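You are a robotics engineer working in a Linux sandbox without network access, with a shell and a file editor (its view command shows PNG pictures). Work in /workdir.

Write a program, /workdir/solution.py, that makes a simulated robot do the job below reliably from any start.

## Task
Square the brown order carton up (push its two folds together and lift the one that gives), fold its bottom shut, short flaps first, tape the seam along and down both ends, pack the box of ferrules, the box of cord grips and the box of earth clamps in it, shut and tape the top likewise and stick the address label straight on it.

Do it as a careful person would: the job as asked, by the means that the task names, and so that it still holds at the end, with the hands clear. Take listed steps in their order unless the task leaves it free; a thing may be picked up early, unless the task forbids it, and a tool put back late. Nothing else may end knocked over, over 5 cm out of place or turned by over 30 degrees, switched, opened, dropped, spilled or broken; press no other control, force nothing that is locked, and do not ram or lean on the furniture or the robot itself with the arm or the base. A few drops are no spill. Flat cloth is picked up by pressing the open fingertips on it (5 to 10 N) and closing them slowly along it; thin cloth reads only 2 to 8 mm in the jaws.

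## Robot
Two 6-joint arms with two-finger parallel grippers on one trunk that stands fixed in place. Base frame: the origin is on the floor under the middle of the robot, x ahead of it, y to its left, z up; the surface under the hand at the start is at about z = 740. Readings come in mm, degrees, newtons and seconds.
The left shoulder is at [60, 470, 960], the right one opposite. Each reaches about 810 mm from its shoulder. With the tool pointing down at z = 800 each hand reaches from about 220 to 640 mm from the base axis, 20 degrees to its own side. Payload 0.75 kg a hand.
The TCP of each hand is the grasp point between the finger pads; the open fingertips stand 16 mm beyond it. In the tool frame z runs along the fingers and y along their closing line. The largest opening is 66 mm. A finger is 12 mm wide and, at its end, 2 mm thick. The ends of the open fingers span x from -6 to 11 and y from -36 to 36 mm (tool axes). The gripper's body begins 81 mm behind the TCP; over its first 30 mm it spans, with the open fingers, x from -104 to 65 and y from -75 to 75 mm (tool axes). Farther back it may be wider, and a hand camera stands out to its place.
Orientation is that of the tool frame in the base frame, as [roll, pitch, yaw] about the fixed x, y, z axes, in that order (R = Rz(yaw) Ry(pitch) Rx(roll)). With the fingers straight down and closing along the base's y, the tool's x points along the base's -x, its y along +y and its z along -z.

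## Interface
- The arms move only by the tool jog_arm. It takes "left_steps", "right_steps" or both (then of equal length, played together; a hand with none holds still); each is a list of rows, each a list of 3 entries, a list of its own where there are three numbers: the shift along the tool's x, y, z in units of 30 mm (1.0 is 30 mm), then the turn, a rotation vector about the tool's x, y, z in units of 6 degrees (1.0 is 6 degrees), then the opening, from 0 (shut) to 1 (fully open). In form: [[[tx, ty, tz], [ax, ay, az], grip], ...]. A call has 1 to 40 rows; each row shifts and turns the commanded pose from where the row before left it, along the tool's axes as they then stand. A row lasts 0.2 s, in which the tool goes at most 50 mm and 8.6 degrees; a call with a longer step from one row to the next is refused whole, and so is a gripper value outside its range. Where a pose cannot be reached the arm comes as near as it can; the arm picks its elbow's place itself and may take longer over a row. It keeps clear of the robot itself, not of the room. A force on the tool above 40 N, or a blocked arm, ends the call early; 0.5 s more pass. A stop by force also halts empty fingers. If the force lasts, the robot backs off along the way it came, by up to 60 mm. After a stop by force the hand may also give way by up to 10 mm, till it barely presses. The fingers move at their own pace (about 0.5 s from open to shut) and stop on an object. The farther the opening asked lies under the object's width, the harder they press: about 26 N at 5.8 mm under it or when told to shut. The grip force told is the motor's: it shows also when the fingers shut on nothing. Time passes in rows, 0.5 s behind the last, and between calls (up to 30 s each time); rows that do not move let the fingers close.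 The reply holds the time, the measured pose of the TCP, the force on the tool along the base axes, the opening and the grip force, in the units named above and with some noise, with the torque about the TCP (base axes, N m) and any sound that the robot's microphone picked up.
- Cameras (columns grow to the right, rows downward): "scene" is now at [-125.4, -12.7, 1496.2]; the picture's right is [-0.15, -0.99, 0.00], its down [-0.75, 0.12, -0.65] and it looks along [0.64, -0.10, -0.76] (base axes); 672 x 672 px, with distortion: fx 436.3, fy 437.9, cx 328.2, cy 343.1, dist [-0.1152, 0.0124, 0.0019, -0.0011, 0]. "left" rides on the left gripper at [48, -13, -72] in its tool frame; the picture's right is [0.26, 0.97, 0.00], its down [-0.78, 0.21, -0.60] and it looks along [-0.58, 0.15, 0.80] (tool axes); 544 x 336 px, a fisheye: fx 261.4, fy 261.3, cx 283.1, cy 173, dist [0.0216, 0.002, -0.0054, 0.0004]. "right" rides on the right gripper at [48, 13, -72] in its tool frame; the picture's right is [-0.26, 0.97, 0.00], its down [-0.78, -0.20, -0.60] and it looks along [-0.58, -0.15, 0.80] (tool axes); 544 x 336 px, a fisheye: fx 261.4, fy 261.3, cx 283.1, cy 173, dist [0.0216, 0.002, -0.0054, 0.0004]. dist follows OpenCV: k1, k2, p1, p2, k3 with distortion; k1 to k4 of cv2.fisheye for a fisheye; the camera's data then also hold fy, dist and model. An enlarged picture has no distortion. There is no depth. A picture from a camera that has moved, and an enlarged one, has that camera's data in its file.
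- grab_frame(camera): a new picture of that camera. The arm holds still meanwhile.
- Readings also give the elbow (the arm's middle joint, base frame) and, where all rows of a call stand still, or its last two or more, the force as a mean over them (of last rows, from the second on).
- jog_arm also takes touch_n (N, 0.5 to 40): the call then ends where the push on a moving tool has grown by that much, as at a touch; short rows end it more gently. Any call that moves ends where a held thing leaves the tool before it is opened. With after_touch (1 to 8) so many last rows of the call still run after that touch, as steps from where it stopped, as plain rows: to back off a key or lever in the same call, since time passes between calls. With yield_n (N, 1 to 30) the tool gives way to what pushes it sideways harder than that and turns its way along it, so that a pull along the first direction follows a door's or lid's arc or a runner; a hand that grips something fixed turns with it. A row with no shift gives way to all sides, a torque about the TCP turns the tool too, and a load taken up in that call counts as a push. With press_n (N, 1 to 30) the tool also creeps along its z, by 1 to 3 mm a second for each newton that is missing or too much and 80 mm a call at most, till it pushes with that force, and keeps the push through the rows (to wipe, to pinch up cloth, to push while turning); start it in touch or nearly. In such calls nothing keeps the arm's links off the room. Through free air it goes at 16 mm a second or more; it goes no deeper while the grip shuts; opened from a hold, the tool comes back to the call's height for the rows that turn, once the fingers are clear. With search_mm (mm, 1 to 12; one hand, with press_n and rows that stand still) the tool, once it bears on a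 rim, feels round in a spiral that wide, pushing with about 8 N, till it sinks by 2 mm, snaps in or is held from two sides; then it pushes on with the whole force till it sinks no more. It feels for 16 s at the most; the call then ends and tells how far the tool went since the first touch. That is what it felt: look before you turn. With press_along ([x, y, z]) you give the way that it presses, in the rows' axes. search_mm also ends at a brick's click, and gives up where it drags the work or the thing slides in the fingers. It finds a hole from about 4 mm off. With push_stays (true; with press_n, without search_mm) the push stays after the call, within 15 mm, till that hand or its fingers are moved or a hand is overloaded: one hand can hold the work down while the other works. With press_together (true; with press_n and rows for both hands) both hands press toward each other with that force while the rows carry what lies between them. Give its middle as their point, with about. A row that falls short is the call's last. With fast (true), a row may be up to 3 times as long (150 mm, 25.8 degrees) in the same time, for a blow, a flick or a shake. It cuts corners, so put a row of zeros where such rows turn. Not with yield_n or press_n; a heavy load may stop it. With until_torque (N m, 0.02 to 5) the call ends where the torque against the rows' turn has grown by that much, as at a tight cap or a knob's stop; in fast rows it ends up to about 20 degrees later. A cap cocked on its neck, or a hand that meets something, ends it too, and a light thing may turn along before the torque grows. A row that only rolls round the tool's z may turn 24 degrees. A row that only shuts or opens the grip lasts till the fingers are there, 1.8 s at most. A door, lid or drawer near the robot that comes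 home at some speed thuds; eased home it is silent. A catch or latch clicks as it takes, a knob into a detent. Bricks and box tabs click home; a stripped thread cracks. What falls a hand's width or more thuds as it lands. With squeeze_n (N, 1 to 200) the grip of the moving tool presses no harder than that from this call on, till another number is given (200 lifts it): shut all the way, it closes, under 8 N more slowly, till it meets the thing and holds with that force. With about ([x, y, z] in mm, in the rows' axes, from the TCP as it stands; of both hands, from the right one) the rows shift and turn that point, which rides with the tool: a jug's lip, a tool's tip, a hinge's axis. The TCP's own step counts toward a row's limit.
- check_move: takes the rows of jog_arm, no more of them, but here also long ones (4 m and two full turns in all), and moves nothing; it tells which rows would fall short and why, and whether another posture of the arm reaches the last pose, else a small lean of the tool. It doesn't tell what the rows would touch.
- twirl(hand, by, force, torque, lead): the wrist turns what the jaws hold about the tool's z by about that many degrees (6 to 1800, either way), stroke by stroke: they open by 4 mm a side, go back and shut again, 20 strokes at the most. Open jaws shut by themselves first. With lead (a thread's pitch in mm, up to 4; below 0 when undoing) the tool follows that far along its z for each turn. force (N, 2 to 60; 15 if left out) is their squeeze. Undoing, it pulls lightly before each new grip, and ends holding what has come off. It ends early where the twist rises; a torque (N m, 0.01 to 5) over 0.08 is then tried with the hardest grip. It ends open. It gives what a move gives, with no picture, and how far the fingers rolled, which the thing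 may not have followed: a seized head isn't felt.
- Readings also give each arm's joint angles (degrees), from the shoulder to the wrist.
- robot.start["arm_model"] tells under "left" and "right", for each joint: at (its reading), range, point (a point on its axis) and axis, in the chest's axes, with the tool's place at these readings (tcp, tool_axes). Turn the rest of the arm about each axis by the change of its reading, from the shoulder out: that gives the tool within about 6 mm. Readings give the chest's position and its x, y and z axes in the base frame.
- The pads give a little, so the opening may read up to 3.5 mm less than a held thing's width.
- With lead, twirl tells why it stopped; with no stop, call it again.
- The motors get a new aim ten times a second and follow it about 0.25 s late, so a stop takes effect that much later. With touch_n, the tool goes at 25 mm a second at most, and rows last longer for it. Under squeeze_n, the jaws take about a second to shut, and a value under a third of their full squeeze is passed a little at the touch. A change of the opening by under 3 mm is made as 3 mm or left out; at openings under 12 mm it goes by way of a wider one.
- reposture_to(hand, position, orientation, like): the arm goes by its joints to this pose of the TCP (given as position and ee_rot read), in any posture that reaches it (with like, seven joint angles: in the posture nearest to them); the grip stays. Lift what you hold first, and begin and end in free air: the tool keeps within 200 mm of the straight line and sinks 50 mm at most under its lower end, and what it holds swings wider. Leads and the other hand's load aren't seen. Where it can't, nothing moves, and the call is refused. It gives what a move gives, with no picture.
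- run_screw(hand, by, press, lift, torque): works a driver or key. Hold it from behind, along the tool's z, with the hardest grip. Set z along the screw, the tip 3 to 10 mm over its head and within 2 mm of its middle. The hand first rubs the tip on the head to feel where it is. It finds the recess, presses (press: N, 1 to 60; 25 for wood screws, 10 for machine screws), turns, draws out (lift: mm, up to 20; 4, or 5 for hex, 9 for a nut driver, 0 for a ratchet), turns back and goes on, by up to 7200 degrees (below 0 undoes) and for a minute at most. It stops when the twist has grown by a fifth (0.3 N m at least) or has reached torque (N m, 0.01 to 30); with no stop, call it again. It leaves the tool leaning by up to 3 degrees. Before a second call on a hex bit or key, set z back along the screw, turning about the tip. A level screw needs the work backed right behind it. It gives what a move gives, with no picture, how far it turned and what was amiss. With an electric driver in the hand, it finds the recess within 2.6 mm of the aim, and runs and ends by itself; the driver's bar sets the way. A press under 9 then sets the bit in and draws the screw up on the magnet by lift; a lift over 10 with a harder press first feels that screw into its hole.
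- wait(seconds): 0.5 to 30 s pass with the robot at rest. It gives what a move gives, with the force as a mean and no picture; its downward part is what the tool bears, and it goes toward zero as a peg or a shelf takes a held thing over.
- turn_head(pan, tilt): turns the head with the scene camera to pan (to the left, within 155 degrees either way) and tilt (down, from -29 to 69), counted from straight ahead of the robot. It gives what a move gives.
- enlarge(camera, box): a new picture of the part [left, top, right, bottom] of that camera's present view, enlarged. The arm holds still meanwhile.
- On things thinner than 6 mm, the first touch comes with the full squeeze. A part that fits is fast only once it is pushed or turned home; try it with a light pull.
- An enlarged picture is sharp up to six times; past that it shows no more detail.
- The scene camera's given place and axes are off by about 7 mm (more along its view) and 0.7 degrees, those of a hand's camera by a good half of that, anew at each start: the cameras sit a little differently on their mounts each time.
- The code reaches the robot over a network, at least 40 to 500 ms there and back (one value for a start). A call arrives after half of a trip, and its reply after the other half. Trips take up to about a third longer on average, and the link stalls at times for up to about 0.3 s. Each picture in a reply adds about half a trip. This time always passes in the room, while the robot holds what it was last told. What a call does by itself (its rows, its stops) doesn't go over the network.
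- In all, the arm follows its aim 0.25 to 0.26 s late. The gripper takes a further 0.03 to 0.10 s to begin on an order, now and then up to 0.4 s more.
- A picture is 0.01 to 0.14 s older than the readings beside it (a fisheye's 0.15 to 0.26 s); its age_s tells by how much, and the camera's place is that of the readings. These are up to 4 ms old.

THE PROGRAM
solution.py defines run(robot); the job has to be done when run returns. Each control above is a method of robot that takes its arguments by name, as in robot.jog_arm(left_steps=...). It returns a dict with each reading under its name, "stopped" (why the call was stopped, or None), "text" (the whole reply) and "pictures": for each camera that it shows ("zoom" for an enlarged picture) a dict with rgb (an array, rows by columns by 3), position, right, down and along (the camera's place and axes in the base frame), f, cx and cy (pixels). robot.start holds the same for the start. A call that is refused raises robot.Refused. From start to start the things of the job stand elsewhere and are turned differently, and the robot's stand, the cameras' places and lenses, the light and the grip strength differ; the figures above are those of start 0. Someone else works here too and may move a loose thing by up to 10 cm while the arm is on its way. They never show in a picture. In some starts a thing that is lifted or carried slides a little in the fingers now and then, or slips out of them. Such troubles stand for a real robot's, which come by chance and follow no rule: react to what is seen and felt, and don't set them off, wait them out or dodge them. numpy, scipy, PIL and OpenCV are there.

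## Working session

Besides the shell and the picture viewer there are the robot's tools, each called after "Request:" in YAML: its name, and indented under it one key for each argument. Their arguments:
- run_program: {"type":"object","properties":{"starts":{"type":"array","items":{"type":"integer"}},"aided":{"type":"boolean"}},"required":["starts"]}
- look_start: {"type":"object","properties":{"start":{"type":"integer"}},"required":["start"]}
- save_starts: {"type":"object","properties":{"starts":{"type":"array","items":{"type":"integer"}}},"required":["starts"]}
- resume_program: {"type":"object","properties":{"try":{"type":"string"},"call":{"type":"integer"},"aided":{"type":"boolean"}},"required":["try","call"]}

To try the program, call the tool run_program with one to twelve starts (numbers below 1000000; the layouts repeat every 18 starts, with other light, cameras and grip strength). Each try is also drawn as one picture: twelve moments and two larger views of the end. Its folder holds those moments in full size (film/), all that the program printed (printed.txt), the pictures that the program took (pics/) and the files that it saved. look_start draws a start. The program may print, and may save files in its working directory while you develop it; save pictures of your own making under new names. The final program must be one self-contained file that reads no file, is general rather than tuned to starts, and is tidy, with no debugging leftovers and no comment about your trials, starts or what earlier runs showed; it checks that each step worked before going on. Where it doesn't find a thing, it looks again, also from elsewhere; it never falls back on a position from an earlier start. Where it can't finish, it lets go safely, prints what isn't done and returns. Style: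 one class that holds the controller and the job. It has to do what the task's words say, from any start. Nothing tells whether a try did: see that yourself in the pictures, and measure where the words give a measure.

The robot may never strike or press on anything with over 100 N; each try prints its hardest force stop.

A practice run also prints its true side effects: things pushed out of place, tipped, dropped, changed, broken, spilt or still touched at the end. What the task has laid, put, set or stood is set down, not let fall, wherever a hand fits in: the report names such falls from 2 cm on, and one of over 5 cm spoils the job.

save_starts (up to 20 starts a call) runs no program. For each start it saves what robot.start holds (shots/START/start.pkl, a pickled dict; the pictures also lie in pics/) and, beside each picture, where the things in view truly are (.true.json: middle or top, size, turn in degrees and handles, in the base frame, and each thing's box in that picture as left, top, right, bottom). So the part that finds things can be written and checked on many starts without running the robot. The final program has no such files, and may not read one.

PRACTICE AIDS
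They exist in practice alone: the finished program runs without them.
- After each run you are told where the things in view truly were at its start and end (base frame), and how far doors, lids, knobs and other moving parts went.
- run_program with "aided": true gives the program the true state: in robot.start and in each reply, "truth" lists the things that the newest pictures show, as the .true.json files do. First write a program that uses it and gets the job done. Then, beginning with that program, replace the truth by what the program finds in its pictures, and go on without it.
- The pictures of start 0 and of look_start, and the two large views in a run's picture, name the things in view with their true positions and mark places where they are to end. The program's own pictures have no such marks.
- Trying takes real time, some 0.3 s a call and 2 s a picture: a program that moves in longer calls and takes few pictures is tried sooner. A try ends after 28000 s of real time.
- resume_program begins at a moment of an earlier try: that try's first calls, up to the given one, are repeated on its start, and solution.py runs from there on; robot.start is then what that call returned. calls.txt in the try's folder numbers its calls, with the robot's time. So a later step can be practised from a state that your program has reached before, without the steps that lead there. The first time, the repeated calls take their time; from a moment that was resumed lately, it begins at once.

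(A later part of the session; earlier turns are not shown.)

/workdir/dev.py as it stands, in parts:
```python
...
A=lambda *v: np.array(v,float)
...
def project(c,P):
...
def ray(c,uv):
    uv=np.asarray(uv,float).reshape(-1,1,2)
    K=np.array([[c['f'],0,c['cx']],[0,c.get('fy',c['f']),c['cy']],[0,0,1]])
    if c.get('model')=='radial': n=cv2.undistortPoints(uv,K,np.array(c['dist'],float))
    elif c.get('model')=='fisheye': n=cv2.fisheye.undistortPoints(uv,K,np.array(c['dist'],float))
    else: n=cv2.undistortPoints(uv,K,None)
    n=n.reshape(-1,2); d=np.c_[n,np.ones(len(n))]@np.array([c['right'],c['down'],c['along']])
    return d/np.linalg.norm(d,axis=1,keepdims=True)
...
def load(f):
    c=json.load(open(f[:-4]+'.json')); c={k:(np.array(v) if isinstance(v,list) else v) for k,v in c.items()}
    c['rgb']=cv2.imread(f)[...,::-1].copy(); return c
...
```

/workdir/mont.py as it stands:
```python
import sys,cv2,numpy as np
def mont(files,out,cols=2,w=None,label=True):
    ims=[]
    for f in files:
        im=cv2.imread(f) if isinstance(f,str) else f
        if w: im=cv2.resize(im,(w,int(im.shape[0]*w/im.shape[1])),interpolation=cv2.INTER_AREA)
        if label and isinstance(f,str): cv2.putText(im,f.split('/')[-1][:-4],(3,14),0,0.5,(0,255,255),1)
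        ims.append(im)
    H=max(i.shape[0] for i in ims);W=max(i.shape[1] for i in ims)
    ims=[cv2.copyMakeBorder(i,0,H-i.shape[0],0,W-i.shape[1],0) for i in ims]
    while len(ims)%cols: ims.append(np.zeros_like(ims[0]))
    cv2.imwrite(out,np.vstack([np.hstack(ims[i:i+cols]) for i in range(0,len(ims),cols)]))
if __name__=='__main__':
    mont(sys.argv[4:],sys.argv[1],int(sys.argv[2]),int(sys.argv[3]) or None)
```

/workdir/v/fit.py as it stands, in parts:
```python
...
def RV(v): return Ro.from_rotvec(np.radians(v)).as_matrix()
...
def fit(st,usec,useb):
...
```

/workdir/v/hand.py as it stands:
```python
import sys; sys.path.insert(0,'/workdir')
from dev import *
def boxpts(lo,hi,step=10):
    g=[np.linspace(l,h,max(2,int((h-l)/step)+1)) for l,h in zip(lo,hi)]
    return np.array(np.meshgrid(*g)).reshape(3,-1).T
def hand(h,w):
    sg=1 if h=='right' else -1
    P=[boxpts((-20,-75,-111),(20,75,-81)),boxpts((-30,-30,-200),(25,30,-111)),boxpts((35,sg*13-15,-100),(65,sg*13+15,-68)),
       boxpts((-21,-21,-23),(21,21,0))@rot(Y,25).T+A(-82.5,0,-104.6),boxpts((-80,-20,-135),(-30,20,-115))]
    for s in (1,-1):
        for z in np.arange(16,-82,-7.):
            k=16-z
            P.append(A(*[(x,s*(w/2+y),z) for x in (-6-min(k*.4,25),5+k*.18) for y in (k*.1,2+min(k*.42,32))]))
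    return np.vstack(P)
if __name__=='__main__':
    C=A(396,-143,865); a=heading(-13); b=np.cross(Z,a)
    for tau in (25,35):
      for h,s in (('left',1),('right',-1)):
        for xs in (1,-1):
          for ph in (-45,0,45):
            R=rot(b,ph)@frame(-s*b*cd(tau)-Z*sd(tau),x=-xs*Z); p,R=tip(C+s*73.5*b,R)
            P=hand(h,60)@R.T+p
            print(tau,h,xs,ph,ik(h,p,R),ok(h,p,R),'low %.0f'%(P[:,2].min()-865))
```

```bash
cd /workdir; python3 mont.py v/m.png 3 520 shots/{1,4,5,7,13,15}/pics/000_scene.png; ls runs/077_start3/pics | head -20
```

```text
000_left.json
000_left.png
000_right.json
000_right.png
000_scene.json
000_scene.png
003_scene.json
003_scene.png
004_zoom.json
004_zoom.png
005_zoom.json
005_zoom.png
006_zoom.json
006_zoom.png
007_zoom.json
007_zoom.png
008_zoom.json
008_zoom.png
009_zoom.json
009_zoom.png
```

View /workdir/v/m.png

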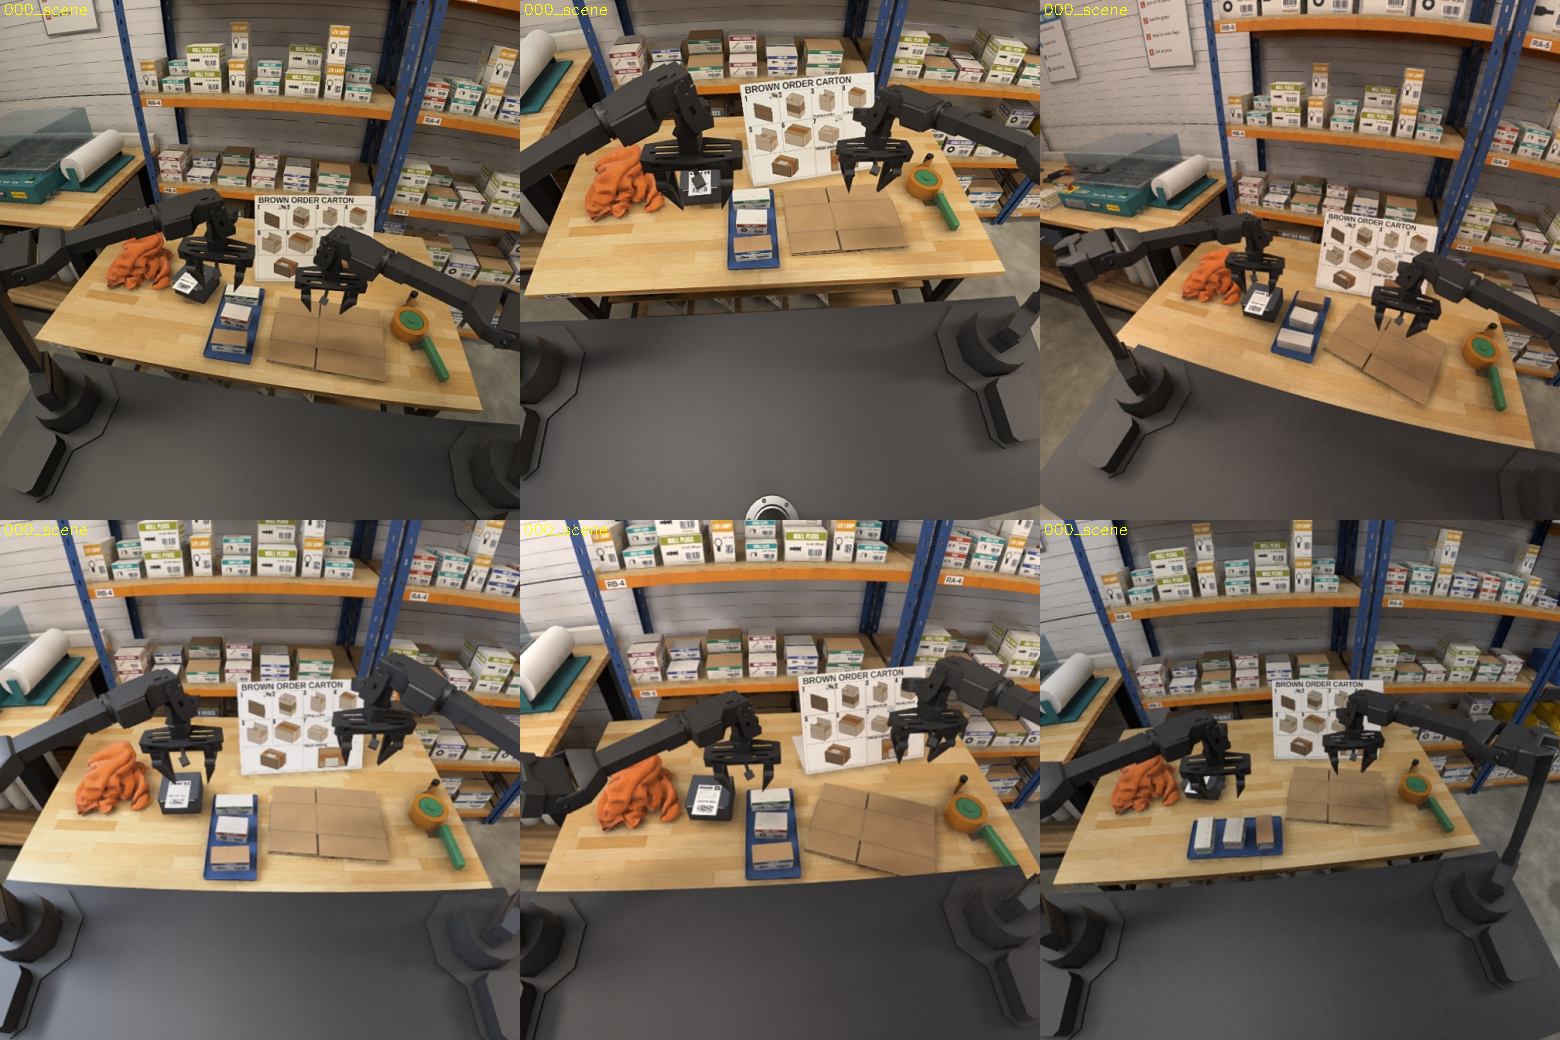

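```bash
cd /workdir; cat > v/f.py <<'E'
import sys; sys.path.insert(0,'/workdir')
from dev import *
rows=[]
for st in (0,3,10):
    D=pickle.load(open(f'runs/077_start{st}/cal.pkl','rb')); row=[]
    for h in ('left','right'):
        L=[x for x in D['hand'] if x[0]==h]
        im=np.median([x[1]['rgb'] for x in L],0).astype(np.uint8)[...,::-1].copy()
        c=L[0][1]; p,R=L[0][4]
        for s in (1,-1):
            for x in (-6,5):
                u=project(c,p+R@A(x,s*33,16)); cv2.circle(im,tuple(np.round(u).astype(int)),1,(0,0,255),-1)
        row.append(im)
    rows.append(np.hstack(row))
cv2.imwrite('v/m.png',cv2.resize(np.vstack(rows),None,fx=1.4,fy=1.4))
E
python3 v/f.py
```

```text
(no output)
```

View /workdir/v/m.png

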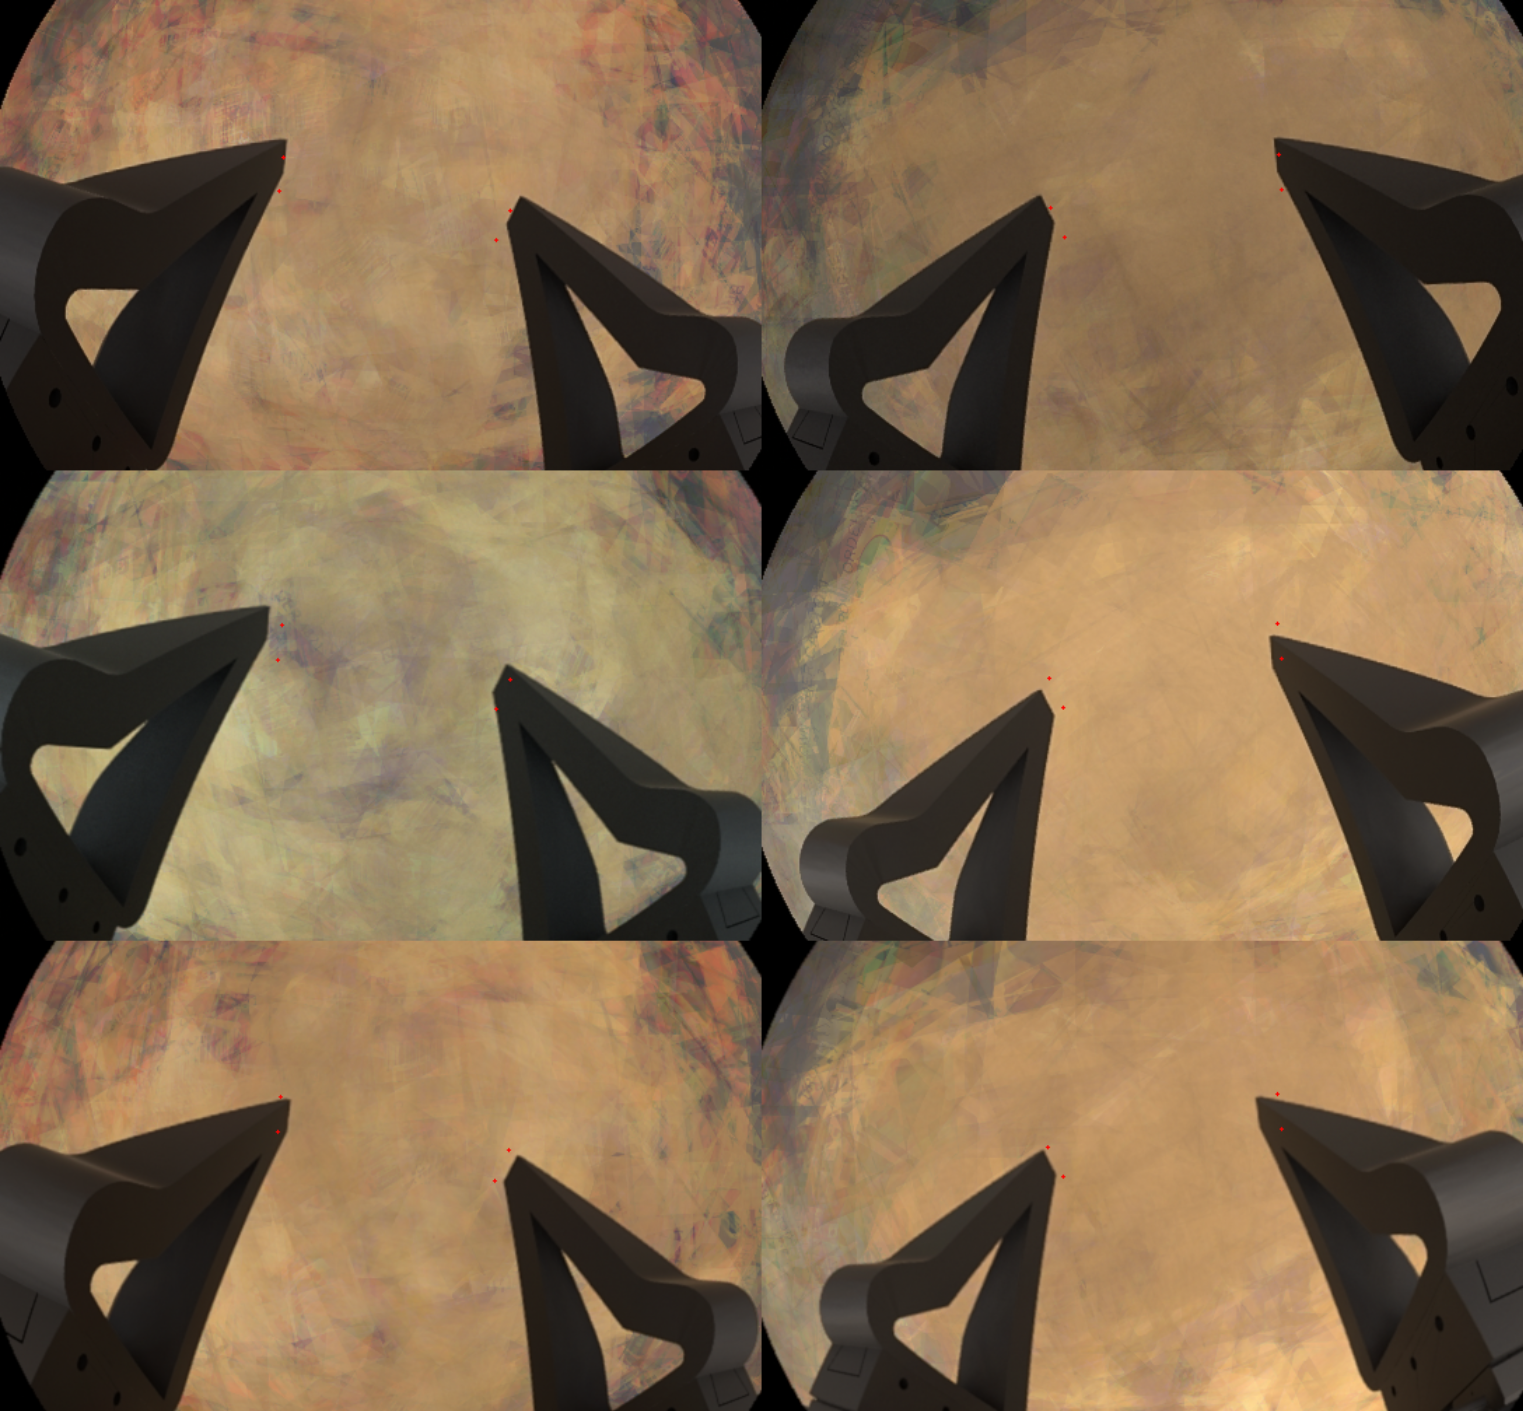

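```bash
cd /workdir; cat > v/f.py <<'E'
import sys; sys.path.insert(0,'/workdir'); sys.path.insert(0,'/workdir/v')
from fit import *
import io,contextlib
def tips(imgs):
    g=np.percentile([i.mean(2) for i in imgs],70,axis=0); dark=(g<.55*np.median(g[40:100,200:340])).astype(np.uint8)
    dark[:70]=0; dark[:,:120]=0; dark[:,-120:]=0; dark=cv2.morphologyEx(dark,cv2.MORPH_OPEN,np.ones((2,2),np.uint8))
    n,lab,stt,_=cv2.connectedComponentsWithStats(dark); out=[]
    for k in sorted(np.argsort(-stt[1:,4])[:2]+1,key=lambda k:stt[k,0]):
        v,u=np.nonzero(lab==k); s=1 if not out else -1; i=np.argmin(v-.5*s*u); out.append((u[i],v[i]))
    return A(*out)
for st in (0,3,10):
    D=pickle.load(open(f'runs/077_start{st}/cal.pkl','rb'))
    with contextlib.redirect_stdout(io.StringIO()): v,r=fit(st,0,0)
    for h,m in (('left',v[18:24]),('right',v[24:30])):
        L=[x for x in D['hand'] if x[0]==h][:8]; uv=tips([x[1]['rgb'] for x in L]); c=L[0][1]; p,R=L[0][4]
        d=ray(c,uv)@R@RV(m[3:]).T; o=R.T@(c['position']-p)+m[:3]
        P=o+d*((16-o[2])/d[:,2])[:,None]
        print(st,h,uv.ravel(),P.ravel(),'span',P[1,1]-P[0,1],'mid',P.mean(0))
E
python3 v/f.py
```

```text
0 left [204. 101. 372. 142.] [  8.23 -32.77  16.     7.81  33.82  16.  ] span 66.593373451971 mid [ 8.02  0.53 16.  ]
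0 right [200. 141. 367. 100.] [  7.47 -34.71  16.     7.92  32.34  16.  ] span 67.0440198061047 mid [ 7.69 -1.18 16.  ]
3 left [192.  98. 362. 140.] [  7.47 -33.6   16.     6.98  34.2   16.  ] span 67.80000200863958 mid [ 7.22  0.3  16.  ]
3 right [200. 158. 365. 119.] [  6.48 -33.9   16.     6.74  32.71  16.  ] span 66.60723165406012 mid [ 6.61 -0.59 16.  ]
10 left [206. 114. 370. 155.] [  8.82 -33.05  16.     7.83  33.96  16.  ] span 67.01443260222436 mid [ 8.33  0.45 16.  ]
10 right [202. 151. 354. 113.] [  6.59 -34.7   16.     7.44  32.15  16.  ] span 66.84908558202807 mid [ 7.01 -1.27 16.  ]
```

```bash
cd /workdir; for r in 038 042 043 044 047 051 052 055; do echo "=== $r"; tail -n +3 runs/${r}_start3/solution.py; done
```

```text
=== 038
def run(robot):
    d=Dev(robot)
    def look():
        d.zoom(A(350,-200,800),260); th,k,T=d.carton()
        c=A(*k['centre']); c[2]=740; u=heading(k['yaw']); return th,c-100*u,c+240*u,u,np.cross(Z,u)
    th,Lf,Rf,u,n=look()
    RL=lambda t: frame(u*sd(t)-Z*cd(t),x=u)
    RR=lambda t: frame(-u*sd(t)-Z*cd(t),x=-n)
    off={'left':A(5,0,16),'right':A(0,-np.sign(RR(15)[:,1]@-u)*33,16)}
    at=lambda h,p,t:(p-(RL if h=='left' else RR)(t)@off[h],(RL if h=='left' else RR)(t))
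    now=lambda h: d.pose(h)[0]+d.pose(h)[1]@off[h]
    T={'left':20,'right':15}
    P0={'left':Lf-20*u,'right':Rf+20*u}
    d.goq(**{h:at(h,P0[h]+50*Z,T[h])+(0 if h=='left' else 1,) for h in T},quiet=True)
    d.go(**{h:at(h,P0[h]+22*Z,T[h]) for h in T},rest=1,quiet=True)
    z={}
    for h in T:
        d.go(**{h:at(h,P0[h]-10*Z,T[h])},v=3,touch_n=4,quiet=True); z[h]=now(h)[2]
    H={'left':0,'right':8}; cm={}
    for h,p in (('left',Lf-10*u),('right',Rf+10*u)): cm[h]=A(p[0],p[1],z[h]+H[h])
    for i in range(3):
        d.go(**{h:at(h,cm[h],T[h]) for h in T},v=4,rest=2,quiet=True)
        for h in T: cm[h][2]+=(z[h]+H[h]-now(h)[2])*.8 if H[h] else (-3 if i==0 else 0)
        cm['left']+=2.5*u; cm['right']-=4*u
    pl,pr=now('left'),now('right'); print(' heights',pl[2]-z['left'],pr[2]-z['right'],(pr-pl)@u); d.show('left'); d.show('right')
    def step(th,P,Pl,tl=20,tr=15):
        r=cm['right']+140*((cd(th)-1)*u+(sd(th)-sd(2))*Z); e=unit(r-pl)
        d.go(left=loaded('left',*at('left',cm['left'],tl),Pl*e-3*Z),right=loaded('right',*at('right',r,tr),-P*e),v=5,rest=3)
        return look()[0]
    for a in ((2,9,8),(12,14,12),(12,20,13),(20,20,13),(30,16,12),(45,12,9,25),(60,9,7,30,20),(75,7,6,36,30),(85,7,6,38,35)):
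        step(*a)
        if d.r['stopped']: break
=== 042
def run(robot):
    d=Dev(robot)
    def look():
        d.zoom(A(350,-170,830),260); return d.carton()[0]
    u=heading(-92); n=np.cross(Z,u)
    RR=lambda t: frame(-u*sd(t)-Z*cd(t),x=-n)
    off=A(0,-np.sign(RR(15)[:,1]@-u)*33,16)
    at=lambda p,t:(p-RR(t)@off,RR(t))
    pr=d.pose('right')[0]+d.pose('right')[1]@off
    Rp=lambda th: 140*(cd(th)*u+sd(th)*Z)
    r0=pr-Rp(62)
    d.go(right=loaded('right',*at(r0+Rp(82),12),-3*u-3*Z),v=6,rest=2); look()
    d.go(right=loaded('right',*at(r0+Rp(82),12),-3*u-10*Z),v=6,rest=2); look()
    p,R=d.pose('left')
    d.go(left=(p-15*u+2*Z,R),v=4,rest=2); look()
    d.go(left=[(p-30*u+40*Z,R),(p-60*u+150*Z,R),(A(330,200,1000),DOWN)],quiet=True)
    for th,t,F in ((95,10,10),(110,5,6),(130,0,4),(110,5,2),(90,10,0),(75,10,0)):
        d.go(right=loaded('right',*at(r0+Rp(th),t),-F*.2*u-F*Z),v=6,rest=2); look()
    d.go(right=(d.cmd['right'][0]+20*u+50*Z,None),v=6,rest=3); look()
=== 043
def run(robot):
    d=Dev(robot)
    def look():
        d.zoom(A(350,-170,830),260); return d.carton()
    u=heading(-92); n=np.cross(Z,u)
    p0,R0=d.cmd['right']
    d.go(right=(p0-10*u-10*Z,R0),v=6,rest=2); look()
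    d.go(right=(p0-18*u-19*Z,R0),v=6,rest=2); look()
    d.go(right=[(p0,R0),(p0+40*u+30*Z,R0),(p0+80*u+50*Z,R0),(p0+90*u+100*Z,R0)],v=8,rest=2); th,c,T=look()
    u=heading(c['yaw']); n=np.cross(Z,u); C=A(*c['centre'])+72*Z+70*cd(th)*u
    t=35
    RL=frame(u*cd(t)-Z*sd(t),x=-Z); RR=frame(-u*cd(t)-Z*sd(t),x=Z)
    P=C-40*n
    for h,R,s in (('left',RL,-1),('right',RR,1)): print(h,ik(h,*tip(P+s*130*u,R)),ik(h,*tip(P+s*130*u+150*Z,R)))
    d.goq(left=tip(P-140*u+130*Z,RL)+(0,),right=tip(P+140*u+130*Z,RR)+(0,))
    d.go(left=tip(P-130*u+5*Z,RL),right=tip(P+130*u+5*Z,RR),rest=2); look()
    d.go(left=tip(P-103*u+5*Z,RL),right=tip(P+103*u+5*Z,RR),v=5,rest=2); look()
    d.go(left=tip(P-99*u+5*Z,RL),right=tip(P+87*u+5*Z,RR),v=5,rest=2); look()
    for dx,dz in ((10,40),(40,80),(70,110),(80,130)):
        Q=P+dx*n+dz*Z
        d.go(left=tip(Q-99*u,RL),right=tip(Q+87*u,RR),v=8,rest=2); d.zoom(A(370,-170,870),260); d.carton()
=== 044
def run(robot):
    d=Dev(robot)
    def look():
        d.zoom(A(350,-170,880),270); return d.carton()
    th,c,T=look()
    u=heading(c['yaw']); n=np.cross(Z,u); C=A(*c['centre'])+72*Z+70*cd(th)*u
    b=15; t=20
    R0=frame(n*cd(b)-u*sd(b),y=-Z)
    def at(C,ph,yaw=0,t=t,back=0,off=0):
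        M=rot(Z,yaw)@rot(-u,ph); H=C+M@(-55.5*n+72*Z); B=M@rot(-u,t)
        return tip(H-B@(n*45+Z*off)-back*(B@R0)[:,2],B@R0)
    d.goq(right=(A(200,-200,1020),at(C,0,t=45)[1],1))
    d.goq(right=at(C,0,back=45,off=10)+(1,)); look()
    d.go(right=at(C,0,off=10),v=10,rest=1); look()
    d.go(right=[at(C,0)+(0,),None,None],v=4,rest=2); look()
    def path(ph): return A(C[0]+50*ph/90,C[1],740+125.5*sd(ph)+73.5*cd(ph)+3)
    for a in (0,30,60):
        d.go(right=[at(path(ph),ph) for ph in range(a+5,a+31,5)],v=15,w=4,rest=2); look()
    d.go(right=at(path(90)+25*Z,90),v=8,rest=3); look()
    d.go(right=[at(path(90)+25*Z,90,-y) for y in range(10,91,10)],v=15,w=4,rest=3); look()
    d.go(right=at(path(90)-3*Z,90,-90),v=6,rest=2); look()
    d.go(right=at(path(90)-3*Z,90,-90,t=0),v=6,rest=2); look()
    d.go(right=[(None,None,.6),None,at(path(90),90,-90,t=0,back=70)],v=10,rest=2); look()
=== 047
def run(robot):
    d=Dev(robot)
    def look():
        d.brief(); d.zoom(A(390,-160,900),230); return d.carton()
    go=lambda way,**k: d.go(right=way,quiet=True,**k)
    a=heading(-4); b=np.cross(Z,a)
    for s,H in ((1,A(289.5,-153,919)),(-1,A(489.5,-166,919))):
        i=s*a; ax=np.cross(Z,i); H=H+10*b
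        R0=rot(a,15)@frame(-Z,x=-b); sg=-np.sign(R0[:,1]@i)
        def at(ph,r,al=None,w=0):
            R=rot(ax,ph if al is None else al)@R0
            return (H+r*rot(ax,ph)@Z-R@A(0,sg*w/2,16),R)
        d.goq(right=at(0,100)+(.7,),quiet=True)
        go([at(0,45),(None,None,0),None,None],v=15,rest=2)
        go([at(ph,45) for ph in range(5,56,5)],w=5,rest=2); look()
        go([at(55,45,55-k*5,66*k/6)+(k/6,) for k in range(1,7)]+[at(58,45,0,66)],w=8,rest=2); look()
        go([at(75,42,0,66),at(90,40,0,66)],v=6,rest=3); look()
        go([at(110,42,0,66),at(125,48,0,66)],v=6,rest=3); look()
        go([at(140,55,0,66)],v=6,rest=3); look()
        if s==-1: robot.wait(seconds=10); look()
        go([at(125,48,0,66),at(100,42,0,66)],v=6,rest=3); look()
        go([at(60,45,0,66),at(25,100,0,66)],v=10,rest=2); look()
=== 051
def run(robot):
    d=Dev(robot)
    def look():
        d.brief(); d.zoom(A(390,-160,900),230); return d.carton()
    go=lambda way,**k: d.go(right=way,quiet=True,**k)
    for s in (1,-1):
        th,c,T=look(); a=heading(c['yaw']+180); b=np.cross(Z,a); C=A(*T['inside']['top'][:2],919)
        i=s*a; H=C-100*i+5*b; R=rot(np.cross(Z,i),-12)@frame(-Z,x=-b); sg=np.sign(R[:,1]@i)
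        at=lambda dd,z,w:(H+dd*i+z*Z-R@A(0,sg*w/2,16),R,w/66)
        d.goq(right=at(45,90,66),quiet=True)
        go([at(45,-32,66)],v=10,rest=2); look()
        for w in (40,30,24,18):
            go([at(w-8,-32,w)],v=3,rest=3); look()
        go([at(45,-32,66),at(45,90,66)],v=10,rest=1)
    look()
=== 052
def run(robot):
    d=Dev(robot); look=d.stand
    go=lambda way,**k: d.go(right=way,quiet=True,**k)
    C,a,b=look()
    i=-a; H=C-100*i+5*b; R=rot(np.cross(Z,i),-5)@frame(-Z,x=-b); sg=np.sign(R[:,1]@i)
    at=lambda dd,z,w:(H+dd*i+z*Z-R@A(0,sg*w/2,16),R,w/66)
    d.goq(right=at(45,90,66),quiet=True)
    go([at(45,-32,66)],v=10,rest=1)
    go([at(w-8,-32,w) for w in (50,40,30,24,20)],v=5,rest=3); look()
    go([at(45,-32,66),at(45,90,66)],v=10,rest=1)
    for s,top in ((1,35),(-1,50)):
        C,a,b=look(923)
        i=s*b; ax=np.cross(Z,i); H=C-72*i-50*a
        R0=frame(-Z,x=-a); sg=-np.sign(R0[:,1]@i)
        def at(ph,r,al=None,w=0):
            R=rot(ax,ph if al is None else al)@R0
            return (H+r*rot(ax,ph)@Z-R@A(0,sg*w/2,16),R)
        d.goq(right=at(0,90)+(.7,),quiet=True)
        go([at(0,42),(None,None,0),None,None],v=15,rest=2)
        go([at(ph,42) for ph in range(5,top+1,5)],w=5,rest=2); look()
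        if s==1:
            go([at(top+3*k,42-k,top-k*3,4*k)+(k*4.5/66+.08,) for k in range(1,7)],w=8,rest=1); look()
            go([at(53+5*k,36,17-k*3,24+5*k)+((35+5*k)/66,) for k in range(1,7)],w=8,rest=1); look()
            go([at(103,37,0,54)],v=6,rest=3); look()
        else:
            go([at(top,42,top-k*5,66*(k-1)/6)+(min(1,k/6),) for k in range(1,8)],w=8,rest=1); look()
            go([at(60,42,0,66),at(75,40,0,66),at(103,39,0,66)],v=6,rest=3); look()
            go([(C-50*a-6*Z+16*Z,R0,.5)],v=6,rest=3); look()
        go([(d.cmd['right'][0]+100*Z,None)],v=10,rest=2)
    look()
=== 055
def run(robot):
    d=Dev(robot); look=d.stand
    for s in (1,-1):
        C,a,b=look(923)
        i=s*b; ax=np.cross(Z,i); H=C-72*i-25*a
        R0=frame(-Z,x=-a)
        def at(x,z,lean): return tip(H+x*i+z*Z,rot(ax,lean)@R0)
        def edge(ph,dz):
            lean=np.interp(ph,(10,45),(21,35)); e=67-lean; sl=np.interp(ph,(0,55),(16,34))
            return at(70*sd(ph)-sl*cd(e)-3,70*cd(ph)-sl*sd(e)+3+dz,lean)
        d.goq(right=edge(0,30)+(0,),quiet=True)
        d.go(right=edge(0,-10),v=6,rest=1,quiet=True); look()
        d.go(right=[edge(ph,-14) for ph in (5,10,15,20,25,30)],v=4,rest=1,quiet=True); look()
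        d.go(right=[edge(ph,-14) for ph in (35,40,45,50,55)],v=4,rest=1,quiet=True); look()
        d.go(right=[at(27,0,24),at(30,-6,12)],v=4,rest=1,quiet=True); look()
        d.go(right=[at(38,-12,5)],v=4,rest=1,quiet=True); look()
        d.go(right=[at(36,30,5),at(30,80,10)],v=10,rest=2,quiet=True)
    C,a,b=look(923); C=C-25*a
    d.go(right=tip(C+80*Z,R0)+(1,),rest=2,quiet=True)
    d.go(right=tip(C-12*Z,R0)+(1,),v=8,rest=2,quiet=True); look()
    d.go(right=tip(C-12*Z,R0)+(.5,),v=8,rest=2,quiet=True); look()
    d.go(right=tip(C+80*Z,R0)+(.5,),v=12,rest=2,quiet=True); look()
```

```bash
cd /workdir; cat tapelib.py; for r in 057 064 065 067 069 074 076; do echo "=== $r"; tail -n +3 runs/${r}_start3/solution.py; done
```

```text
from dev import *
class T:
    def __init__(s,robot,top=927):
        s.d=Dev(robot); s.G=Gun(s.d); s.top=top
        s.G.pt,s.G.Rt,s.k=pickle.load(open('/workdir/v/g.pkl','rb'))
    def look(s,fit=False,at=A(380,-150,960),rad=230):
        d,G=s.d,s.G
        d.zoom(at,rad)
        T={x['name'].replace('brown order carton','').strip():x for x in things(d.truth)}
        c=T['']; a=heading(c['yaw']+180); b=np.cross(Z,a); C=A(*c['centre'])-72*b; C[2]=s.top
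        p,R=d.pose('right'); c,Gm=gunpose(d.truth,R@G.Rt.T)
        if fit: G.Rt=Gm.T@R; G.pt=Gm.T@(p-c)
        r=np.array([a,b,Z])@(c+Gm@ROLLER-C)
        print('   roller',r,'e %.0f'%np.degrees(np.arctan2(-Gm[2,0],Gm[2,1])),'yaw %.0f roll %.0f'%(57.3*Gm[:,2]@a,57.3*Gm[2,2]),'C',C[:2],T['']['yaw'],'dq',d.q('right')-branch('right',*d.cmd['right'],d.q('right')[3]))
        s.C,s.a,s.b,s.r=C,a,b,r
        return r
    def at(s,x,z,e):
        k=s.k; return s.G.pose(s.C+(x+k[0])*s.a+k[1]*s.b+(z+k[2])*Z,gunR(-s.a,e))
    def to(s,x,z,e,v=8,w=3): s.d.go(right=s.at(x,z,e),v=v,w=w,rest=2,quiet=True)
    def step(s,x,z,e):
        s.to(x,z,e); r=s.look(); s.k[1]-=r[1]*0.7
=== 057
def run(robot):
    d=Dev(robot); look=d.stand
    C,a,b=look(927)
    d.go(right=(A(300,-330,1080),DOWN,1),quiet=True)
    Rg=rot(Z,3); o=A(511,-467,769); G=Gun(d)
    d.goq(right=(o+Rg@(G.pt+A(-30,0,110)),Rg@G.Rt,1),quiet=True)
    d.goq(left=viewpose('left',A(400,130,1000),A(400,-144,960)),quiet=True)
    d.go(right=[(o+Rg@(G.pt+A(-25,0,40)),None),(o+Rg@(G.pt+A(0,0,-2)),None)],v=10,rest=3)
    d.pic('right')
    d.go(right=(None,None,0),rest=4)
    d.pic('right')
    d.go(right=(o+Rg@(G.pt+A(0,0,200)),None),v=10,rest=3)
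    d.pic('right')
    d.go(right=G.pose(A(480,-350,1030),gunR(-a,45)),v=15,w=4,rest=3)
    d.pic('right')
    P=C+40*a
    d.go(right=G.pose(P+105*Z,gunR(-a,45)),v=15,w=4,rest=3)
    d.zoom(A(380,-180,1000),260); d.pic('right'); d.pic('left')
=== 064
def run(robot):
    d=Dev(robot); G=Gun(d); S={}
    C,a,b=A(395,-144,927),heading(-7),heading(83)
    def look(fit=False):
        d.zoom(A(400,-150,980),260)
        T={x['name'].replace('brown order carton','').strip():x for x in things(d.truth)}
        c=T['']; a=heading(c['yaw']+180); b=np.cross(Z,a); C=A(*c['centre'])-72*b; C[2]=927
        p,R=d.pose('right'); c,Gm=gunpose(d.truth,R@G.Rt.T)
        if fit: G.Rt=Gm.T@R; G.pt=Gm.T@(p-c)
        r=np.array([a,b,Z])@(c+Gm@ROLLER-C)
        print('   roller',r,'e %.0f'%np.degrees(np.arctan2(-Gm[2,0],Gm[2,1])),'C',C[:2],T['']['yaw'],[T[k+' bottom flap']['now'] for k in('front','back') if k+' bottom flap' in T],'F',d.r['right_contact_force'],d.r['left_contact_force'],np.round(d.q('right')).astype(int))
        return C,a,b,r
    look(True)
    d.go(right=G.pose(C+130*a+90*Z,gunR(-a,70)),v=15,w=4,rest=2,quiet=True)
    RL=frame(-b*sd(66)-Z*cd(66),x=Z); Q=C-75*a-18*b
    d.go(left=(A(330,140,1080),None,0),quiet=True)
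    d.goq(left=tip(Q+120*Z+90*b,RL)+(0,),quiet=True)
    d.go(left=tip(Q+75*Z,RL),v=10,rest=3,quiet=True)
    d.go(left=tip(Q-18*Z,RL),v=5,rest=3)
    C,a,b,r=look()
    k=np.zeros(3)
    def to(s,z,e,v=6):
        d.go(right=G.pose(C+(s+k[0])*a+k[1]*b+(z+k[2])*Z,gunR(-a,e)),v=v,w=3,rest=2,quiet=True)
    to(135,30,78,10); to(135,-10,87,10); to(132,-45,91,10); C,a,b,r=look(True)
    to(128,-45,92); C,a,b,r=look(); k+=A(128,0,-45)-r
    to(112,-45,92); C,a,b,r=look(); k[1]-=r[1]
    to(102,-45,92); C,a,b,r=look(); k[1]-=r[1]
    to(102,-15,92); C,a,b,r=look(); k[1]-=r[1]
    to(102,22,90); C,a,b,r=look(); k[1]-=r[1]
    to(90,20,85); to(85,0,80); C,a,b,r=look(); k[1]-=r[1]
    print(singular(G,C+k[0]*a+k[1]*b+k[2]*Z,a),k)
    pickle.dump((G.pt,G.Rt,k),open('/workdir/v/g.pkl','wb'))
=== 065
def run(robot):
    t=T(robot); d=t.d; t.look(); a,b,k=t.a,t.b,t.k
    t.step(85,0,65)
    s,e,_=singular(t.G,t.C+k[0]*a+k[1]*b+k[2]*Z,a)
    d.go(right=[t.at(85+(s-85)*u,0,65+(e+8-65)*u) for u in np.linspace(0,1,8)[1:]],v=10,w=3,rest=2,quiet=True); t.look()
    d.go(right=[t.at(s,0,e+x) for x in (5,2.5,-2.5,-5,-8)],v=30,w=6,rest=2,quiet=True); t.look()
    t.step(65,0,e-7)
    t.step(35,0,e-6)
    t.step(0,0,e-6)
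    p,R=d.cmd['left']
    d.go(left=[(p+50*Z,R),(p+50*Z+68*b+20*a,R),(p+68*b+20*a,R)],v=8,rest=2); t.look()
    t.step(-40,0,27)
    t.step(-80,0,23)
    t.step(-122,0,20)
    t.to(-122,-8,20); t.step(-102,-10,20)
    t.step(-102,-30,20)
    t.step(-102,-60,20)
    t.to(-170,-50,20); t.look(); 
=== 067
def run(robot):
    t=T(robot); d=t.d; r=t.look(True); a,b=t.a,t.b
    p,R=d.cmd['right']; Gm=R@t.G.Rt.T; t.k=np.array([a,b,Z])@(p+Gm@(ROLLER-t.G.pt)-t.C)-r; print(t.k)
    t.step(-130,-20,14)
    for x in (-118,-112,-106): t.step(x,-20,14)
    for z in (-32,-44,-56,-68,-80): t.step(-106,z,14)
    t.to(-170,-50,20); t.look(); 
=== 069
def run(robot):
    t=T(robot); d=t.d; r=t.look(True); a,b,C=t.a,t.b,t.C; G=t.G
    print(G.pt, rv(G.Rt@Gun(d).Rt.T))
    p,R=d.cmd['left']; d.go(left=[(p+70*Z,R),(p+120*Z+120*Y,R)],v=15)
    p,R=d.cmd['right']; d.go(right=[(p+150*Z,R)],v=15,rest=1)
    Rg=rot(Z,3); o=A(511,-467,769)
    p1,R1=G.pose(A(480,-350,1060),gunR(-X,45)); q=ik('right',p1,R1); print(q,d.q('right'))
    d.goq(right=(p1,R1),rest=2)
    d.go(right=(o+Rg@(G.pt+A(0,0,150)),Rg@G.Rt),v=20,w=5,rest=2); d.zoom(o+100*Z,200); G.rel(True)
    d.go(right=(o+Rg@(G.pt+A(0,0,40)),Rg@G.Rt),v=15,rest=2); d.zoom(o,200); G.rel()
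    d.go(right=(o+Rg@(G.pt+A(0,0,0)),Rg@G.Rt),v=6,rest=2); d.zoom(o,200); G.rel()
    d.go(right=[(None,None,1),None,None,(o+Rg@(G.pt+A(-25,0,40)),None),(o+Rg@(G.pt+A(-30,0,150)),None)],v=10,rest=1); d.zoom(o,200); print(truth({'truth':d.truth},'green tape gun'))
    d.goq(right=(A(390,-350,1000),DOWN,0))
    P=C+60*a; P[2]=850
    def at(s,P,gap,ph=0): 
        R=rot(b,ph)@frame(-s*b*cd(30)-Z*sd(30),x=-Z); return tip(P+s*(73.5+gap)*b,R)
    def both(P,gap,ph=0): return dict(left=at(1,P,gap,ph),right=at(-1,P,gap,ph))
    def look(): d.zoom(A(380,-150,860),250); d.carton()
    d.goq(**both(P+80*Z,60,-20),rest=1)
    d.go(**both(P,15,-20),v=15,rest=2)
    d.go(**both(P,-20,-20),v=4,rest=3); look()
    for k in (20,50,80):
        d.go(**both(P+k*Z-k*.6*a,-20,-20),v=5,rest=3); look()
=== 074
def run(robot):
    d=Dev(robot); d.sync('right',A(390,-350,1000),DOWN)
    def look():
        d.zoom(A(380,-150,860),250); th,c,T=d.carton()
        f=A(*c['centre']); k=T.get('back wall')
        if k is None or 'centre' not in k: return
        k=A(*k['centre']); b=unit((f-k)*A(1,1,0)); print('     C',(f+k)/2,'inside',T.get('inside',{}).get('top')); return (f+k)/2*A(1,1,0)+740*Z,np.cross(b,Z),b
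    def at(h,P,gap,F,ph):
        s=1 if h=='left' else -1
        R=rot(b,ph+20)@frame(-s*b,x=-Z); p,R=tip(P+s*(76+gap)*b+(15*Z if s>0 else 0),R); return loaded(h,p,R,-s*b*F+Z*F*.15)+(0,)
    def both(P,ph=0,gap=-4,F=6): return {h:at(h,P,gap,F,ph) for h in ('left','right')}
    for back,h0,h1,h2,dx in ((55,125,255,158,40),(62,122,230,127,50)):
        C,a,b=look(); P=C-back*a+h0*Z
        d.goq(**both(P+30*Z,0,40,0),rest=1,quiet=True)
        d.go(**both(P,0,15,0),v=15,rest=2,quiet=True)
        d.go(**both(P),v=4,rest=2,quiet=True)
        Q=C-back*a
        d.go(**both(Q+(h1-30)*Z+dx/2*a,40),v=6,w=4,rest=2,quiet=True); look()
        d.go(**both(Q+h1*Z+dx*a,90),v=6,w=4,rest=3); look()
        d.go(**both(Q+(h2-3)*Z+dx*a,90),v=6,rest=2,quiet=True); look()
        d.go(**both(Q+h2*Z+dx*a,90,40,0),v=6,rest=1,quiet=True)
    look()
=== 076
def run(robot):
    d=Dev(robot)
    def look():
        d.zoom(A(360,-30,830),250); T={x['name'].replace('brown order carton','').strip():x for x in things(d.truth)}
        f=A(*T['']['centre']); a=heading(T['']['yaw']); b=np.cross(Z,a); C=f-72*b; C[2]=740
        print('  C',C[:2],T['']['yaw'],[(k[7:10],(np.array([a,b,Z])@(A(*x['centre'])-C)).round().tolist(),x['yaw'],x['tilt']) for k,x in T.items() if k.startswith('box')],{k[:6]:v['now'] for k,v in T.items() if 'top flap' in k and abs(v['now'])>2})
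        return C,a,b,T
    d.go(left=(d.cmd['left'][0]+A(0,120,120),None),quiet=True)
    C,a,b,T=look()
    R=frame(b*cd(42)-Z*sd(42),x=Z); R2=frame(Y*cd(42)-Z*sd(42),x=Z)
    d.go(right=(d.cmd['right'][0]+A(0,-30,80),None),quiet=True)
    d.goq(right=tip(C-100*b+100*Z,R)+(1,),quiet=True)
    d.go(right=[tip(C-90*b+60*Z,R),tip(A(330,-45-74,800),R2)],v=8,rest=2,quiet=True)
    d.go(right=[tip(A(330,-150,800),R2),tip(A(330,-300,950),R2)],v=20,quiet=True)
    for name,slot in (('ferrules',-1),('cord grips',1),('earth clamps',0)):
        C,a,b,T=look(); x=T['box of '+name]; c=A(*x['centre']); L,W,H=x['size']; e1=heading(x['yaw']); e1*=np.sign(e1[1])
        Rg=frame(-Z*cd(34)-e1*sd(34),x=e1); off=L/2-28
        P=c-off*e1+(H/2-16)*Z
        d.goq(left=tip(P-110*Rg[:,2],Rg)+(1,),quiet=True); d.pic('left')
        d.go(left=[tip(P-40*Rg[:,2],Rg)],v=12,rest=2,quiet=True); d.pic('left')
        d.go(left=[tip(P,Rg),None,(None,None,0),None,None],v=8,rest=3); d.pic('left')
        d.go(left=[tip(P+200*Z,Rg)],v=12,rest=2); d.pic('left'); look()
        R=rot(b,-slot*19)@frame(-Z*cd(26)-b*sd(26),x=b)
        Q=C+slot*(100-W/2-12)*a-36*b
        Q0=C+slot*35*a-(off)*b
        d.go(left=[tip(Q0+240*Z,R)],v=15,w=4,rest=2,quiet=True); d.pic('left')
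        d.go(left=[tip(Q0+190*Z,R),tip(Q+140*Z,R),tip(Q+85*Z,R)],v=8,rest=2); look()
        d.go(left=[tip(Q+(52 if slot else 42)*Z,R)],v=5,rest=2); look(); d.pic('left')
        d.go(left=[(None,None,min(1,(W+10)/66)),None,None],rest=2,quiet=True)
        d.go(left=[tip(Q+100*Z-slot*5*a,R),tip(Q+220*Z-slot*25*a,R)],v=10,quiet=True)
    d.go(left=(d.cmd['left'][0]+A(0,150,30),None),quiet=True); look()
```

```bash
cd /workdir; tail -n 40 runs/067_start3/printed.txt | cut -c1-230; echo; tail -n 14 runs/055_start3/printed.txt | cut -c1-230
```

```text
state restored (0.799999999999983, '433.1_-78_139.pkl')
   roller [-118.6   -0.7   -9.1] e 22 yaw -11 roll 5 C [ 395.8 -143.2] 167.0 dq [ 0.5  0.4  0.8 -0.6 -0.5  1.8]
[1.8 2.2 4.8]
   roller [-125.8   -1.2  -20.3] e 14 yaw -1 roll -1 C [ 395.8 -143.2] 167.0 dq [-0.2  0.7 -0.1 -0.3 -0.5  1.3]
   roller [-116.    -0.4  -22. ] e 14 yaw -1 roll 0 C [ 395.8 -143.2] 167.0 dq [ 0.4  1.5 -0.1 -0.3 -0.9  1.7]
   roller [-115.8    0.7  -25.2] e 14 yaw -0 roll -0 C [ 395.8 -143.2] 167.0 dq [ 1.1  1.8 -0.1 -0.4 -1.1  2.2]
   ! heard: rip
   roller [-117.     5.3  -28.9] e 16 yaw 1 roll -1 C [ 395.8 -143.2] 167.0 dq [ 1.6  1.9 -0.3 -0.5 -0.9  2.4]
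   roller [-116.     1.8  -36.5] e 17 yaw 1 roll -1 C [ 395.8 -143.2] 167.0 dq [ 1.2  0.5 -0.3 -0.6 -0.4  2.3]
   ! heard: rip
   roller [-116.4    0.2  -49.7] e 18 yaw -0 roll -2 C [ 395.8 -143.2] 167.0 dq [ 1.1  0.5 -0.2 -0.8 -0.5  2.5]
   roller [-115.5   -1.7  -61.5] e 17 yaw -0 roll -1 C [ 395.8 -143.2] 167.0 dq [ 1.1  0.7 -0.3 -0.9 -0.5  2.5]
   roller [-115.7   -0.7  -73.5] e 17 yaw -0 roll -1 C [ 395.8 -143.2] 167.0 dq [ 1.1  0.5 -0.1 -0.9 -0.4  2.1]
   roller [-116.6   -0.7  -87.7] e 18 yaw -0 roll -1 C [ 395.8 -143.2] 167.0 dq [ 1.2  0.6 -0.1 -1.  -0.5  2.2]
   roller [-166.3   -8.5  -62.4] e 22 yaw -2 roll 0 C [ 395.8 -143.2] 167.0 dq [-0.2  2.2  0.6 -0.8 -0.8  2.1]

t275 r err [ 1.1 -3.5  8.4] F [-5.1 -6.4  8.1] w 0.0   C theta 87.2 ([408.0, -76.0, 866.0], 173.0, 90) {'back B': 24.2, 'right B': 90.3, 'left B': 88.3, 'back T': -1.6}
t279 r err [ 0.9 -2.8  7.3] F [-5.  -6.1  4.9] w 0.0   C theta 87.2 ([408.0, -77.0, 866.0], 173.0, 90) {'back B': 52.4, 'right B': 90.3, 'left B': 88.3, 'front T': 2.4}
t281 r err [1.8 0.4 8.7] F [ 2.9  4.7 12.5] w 0.0   C theta 87.3 ([409.0, -75.0, 866.0], 173.0, 90) {'back B': 81.5, 'right B': 90.3, 'left B': 88.7, 'front B': -1.5, 'back T': -2.0, 'front T': 4.1}
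t283 r err [ 2.4 -0.7 11.1] F [ 0.6  0.2 14.9] w 0.0   C theta 87.5 ([409.0, -68.0, 866.0], 173.0, 90) {'back B': 90.3, 'right B': 90.3, 'left B': 90.0, 'front B': -1.5, 'back T': -6.6, 'front T': 9.0}
t287 r err [-0.5 -2.4 -3.3] F [-4.2 -3.3 -4.5] w 0.0   C theta 87.2 ([409.0, -70.0, 866.0], 173.0, 90) {'back B': 47.8, 'right B': 90.3, 'left B': 88.4, 'front B': -1.5, 'back T': -1.1}
t292 r err [ 1.6  0.5 12.1] F [ 4.3  5.4 11. ] w 0.0   C theta 87.2 ([409.0, -69.0, 866.0], 173.0, 90) {'front B': -1.5, 'right B': 90.3, 'back B': 47.8, 'left B': 88.4, 'front T': 1.7}
t296 r err [ 2.7  8.1 30. ] F [ 3.4  4.4 21. ] w 0.0   C theta 87.2 ([409.0, -71.0, 866.0], 173.0, 90) {'front B': 10.5, 'right B': 90.3, 'back B': 47.8, 'left B': 88.4}
t299 r err [ 1.8  2.3 13. ] F [2.2 2.7 8.1] w 0.0   C theta 87.2 ([411.0, -55.0, 866.0], 172.0, 90) {'front B': 59.9, 'right B': 90.2, 'back B': 47.5, 'left B': 88.8, 'front T': 2.5}
t301 r err [0.8 0.5 9. ] F [-3.8 -4.5  3.7] w 0.0   C theta 87.5 ([410.0, -58.0, 866.0], 172.0, 90) {'front B': 86.2, 'right B': 90.2, 'back B': 47.5, 'left B': 89.6, 'back T': 3.5}
t304 r err [ 0.8  3.4 11.4] F [-3.9 -2.9  5.1] w 0.0   C theta 87.5 ([409.0, -63.0, 866.0], 172.0, 90) {'front B': 90.3, 'right B': 90.2, 'back B': 47.5, 'left B': 90.0, 'front T': -1.2, 'back T': 5.7}
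t308 r err [ -1.4  -1.  -11.2] F [ 0.8  1.3 -4.1] w 0.0   C theta 87.2 ([404.0, -75.0, 866.0], 174.0, 90) {'front B': 49.1, 'back B': 47.5, 'right B': 90.1, 'left B': 89.0, 'back T': 2.0}
t313 r err [ 1.7  3.8 14.9] F [ 1.4  3.2 13.6] w 64.5   C theta 87.2 ([404.0, -73.0, 866.0], 174.0, 90) {'back B': 85.8, 'front B': 84.0, 'right B': 90.1, 'left B': 89.5}
t315 r err [ 2.   2.9 12.8] F [1.3 2.  8.9] w 34.5   C theta 87.4 ([405.0, -70.0, 866.0], 173.0, 90) {'back B': 89.1, 'front B': 88.6, 'right B': 90.0, 'left B': 89.6, 'front T': 1.7}
t319 r err [-0.9 -2.1 -9.5] F [ 0.5  1.2 -3.7] w 33.3   C theta 87.2 ([404.0, -73.0, 866.0], 173.0, 90) {'back B': 50.1, 'front B': 50.4, 'right B': 90.0, 'left B': 88.6, 'back T': 1.7}
```

```bash
cd /workdir; for r in 044 052 055 067 074 076; do ls runs/${r}_start3/pics/*zoom.png | wc -l; done; python3 mont.py v/m.png 3 560 $(ls runs/044_start3/pics/*zoom.png | sed -n '1p;$p') $(ls runs/055_start3/pics/*zoom.png | sed -n '1p;$p') $(ls runs/067_start3/pics/*zoom.png | tail -1) $(ls runs/074_start3/pics/*zoom.png | sed -n '6p'); ls runs/074_start3/pics | tail -5
```

```text
12
13
16
11
9
15
363_zoom.png
365_zoom.json
365_zoom.png
368_zoom.json
368_zoom.png
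```

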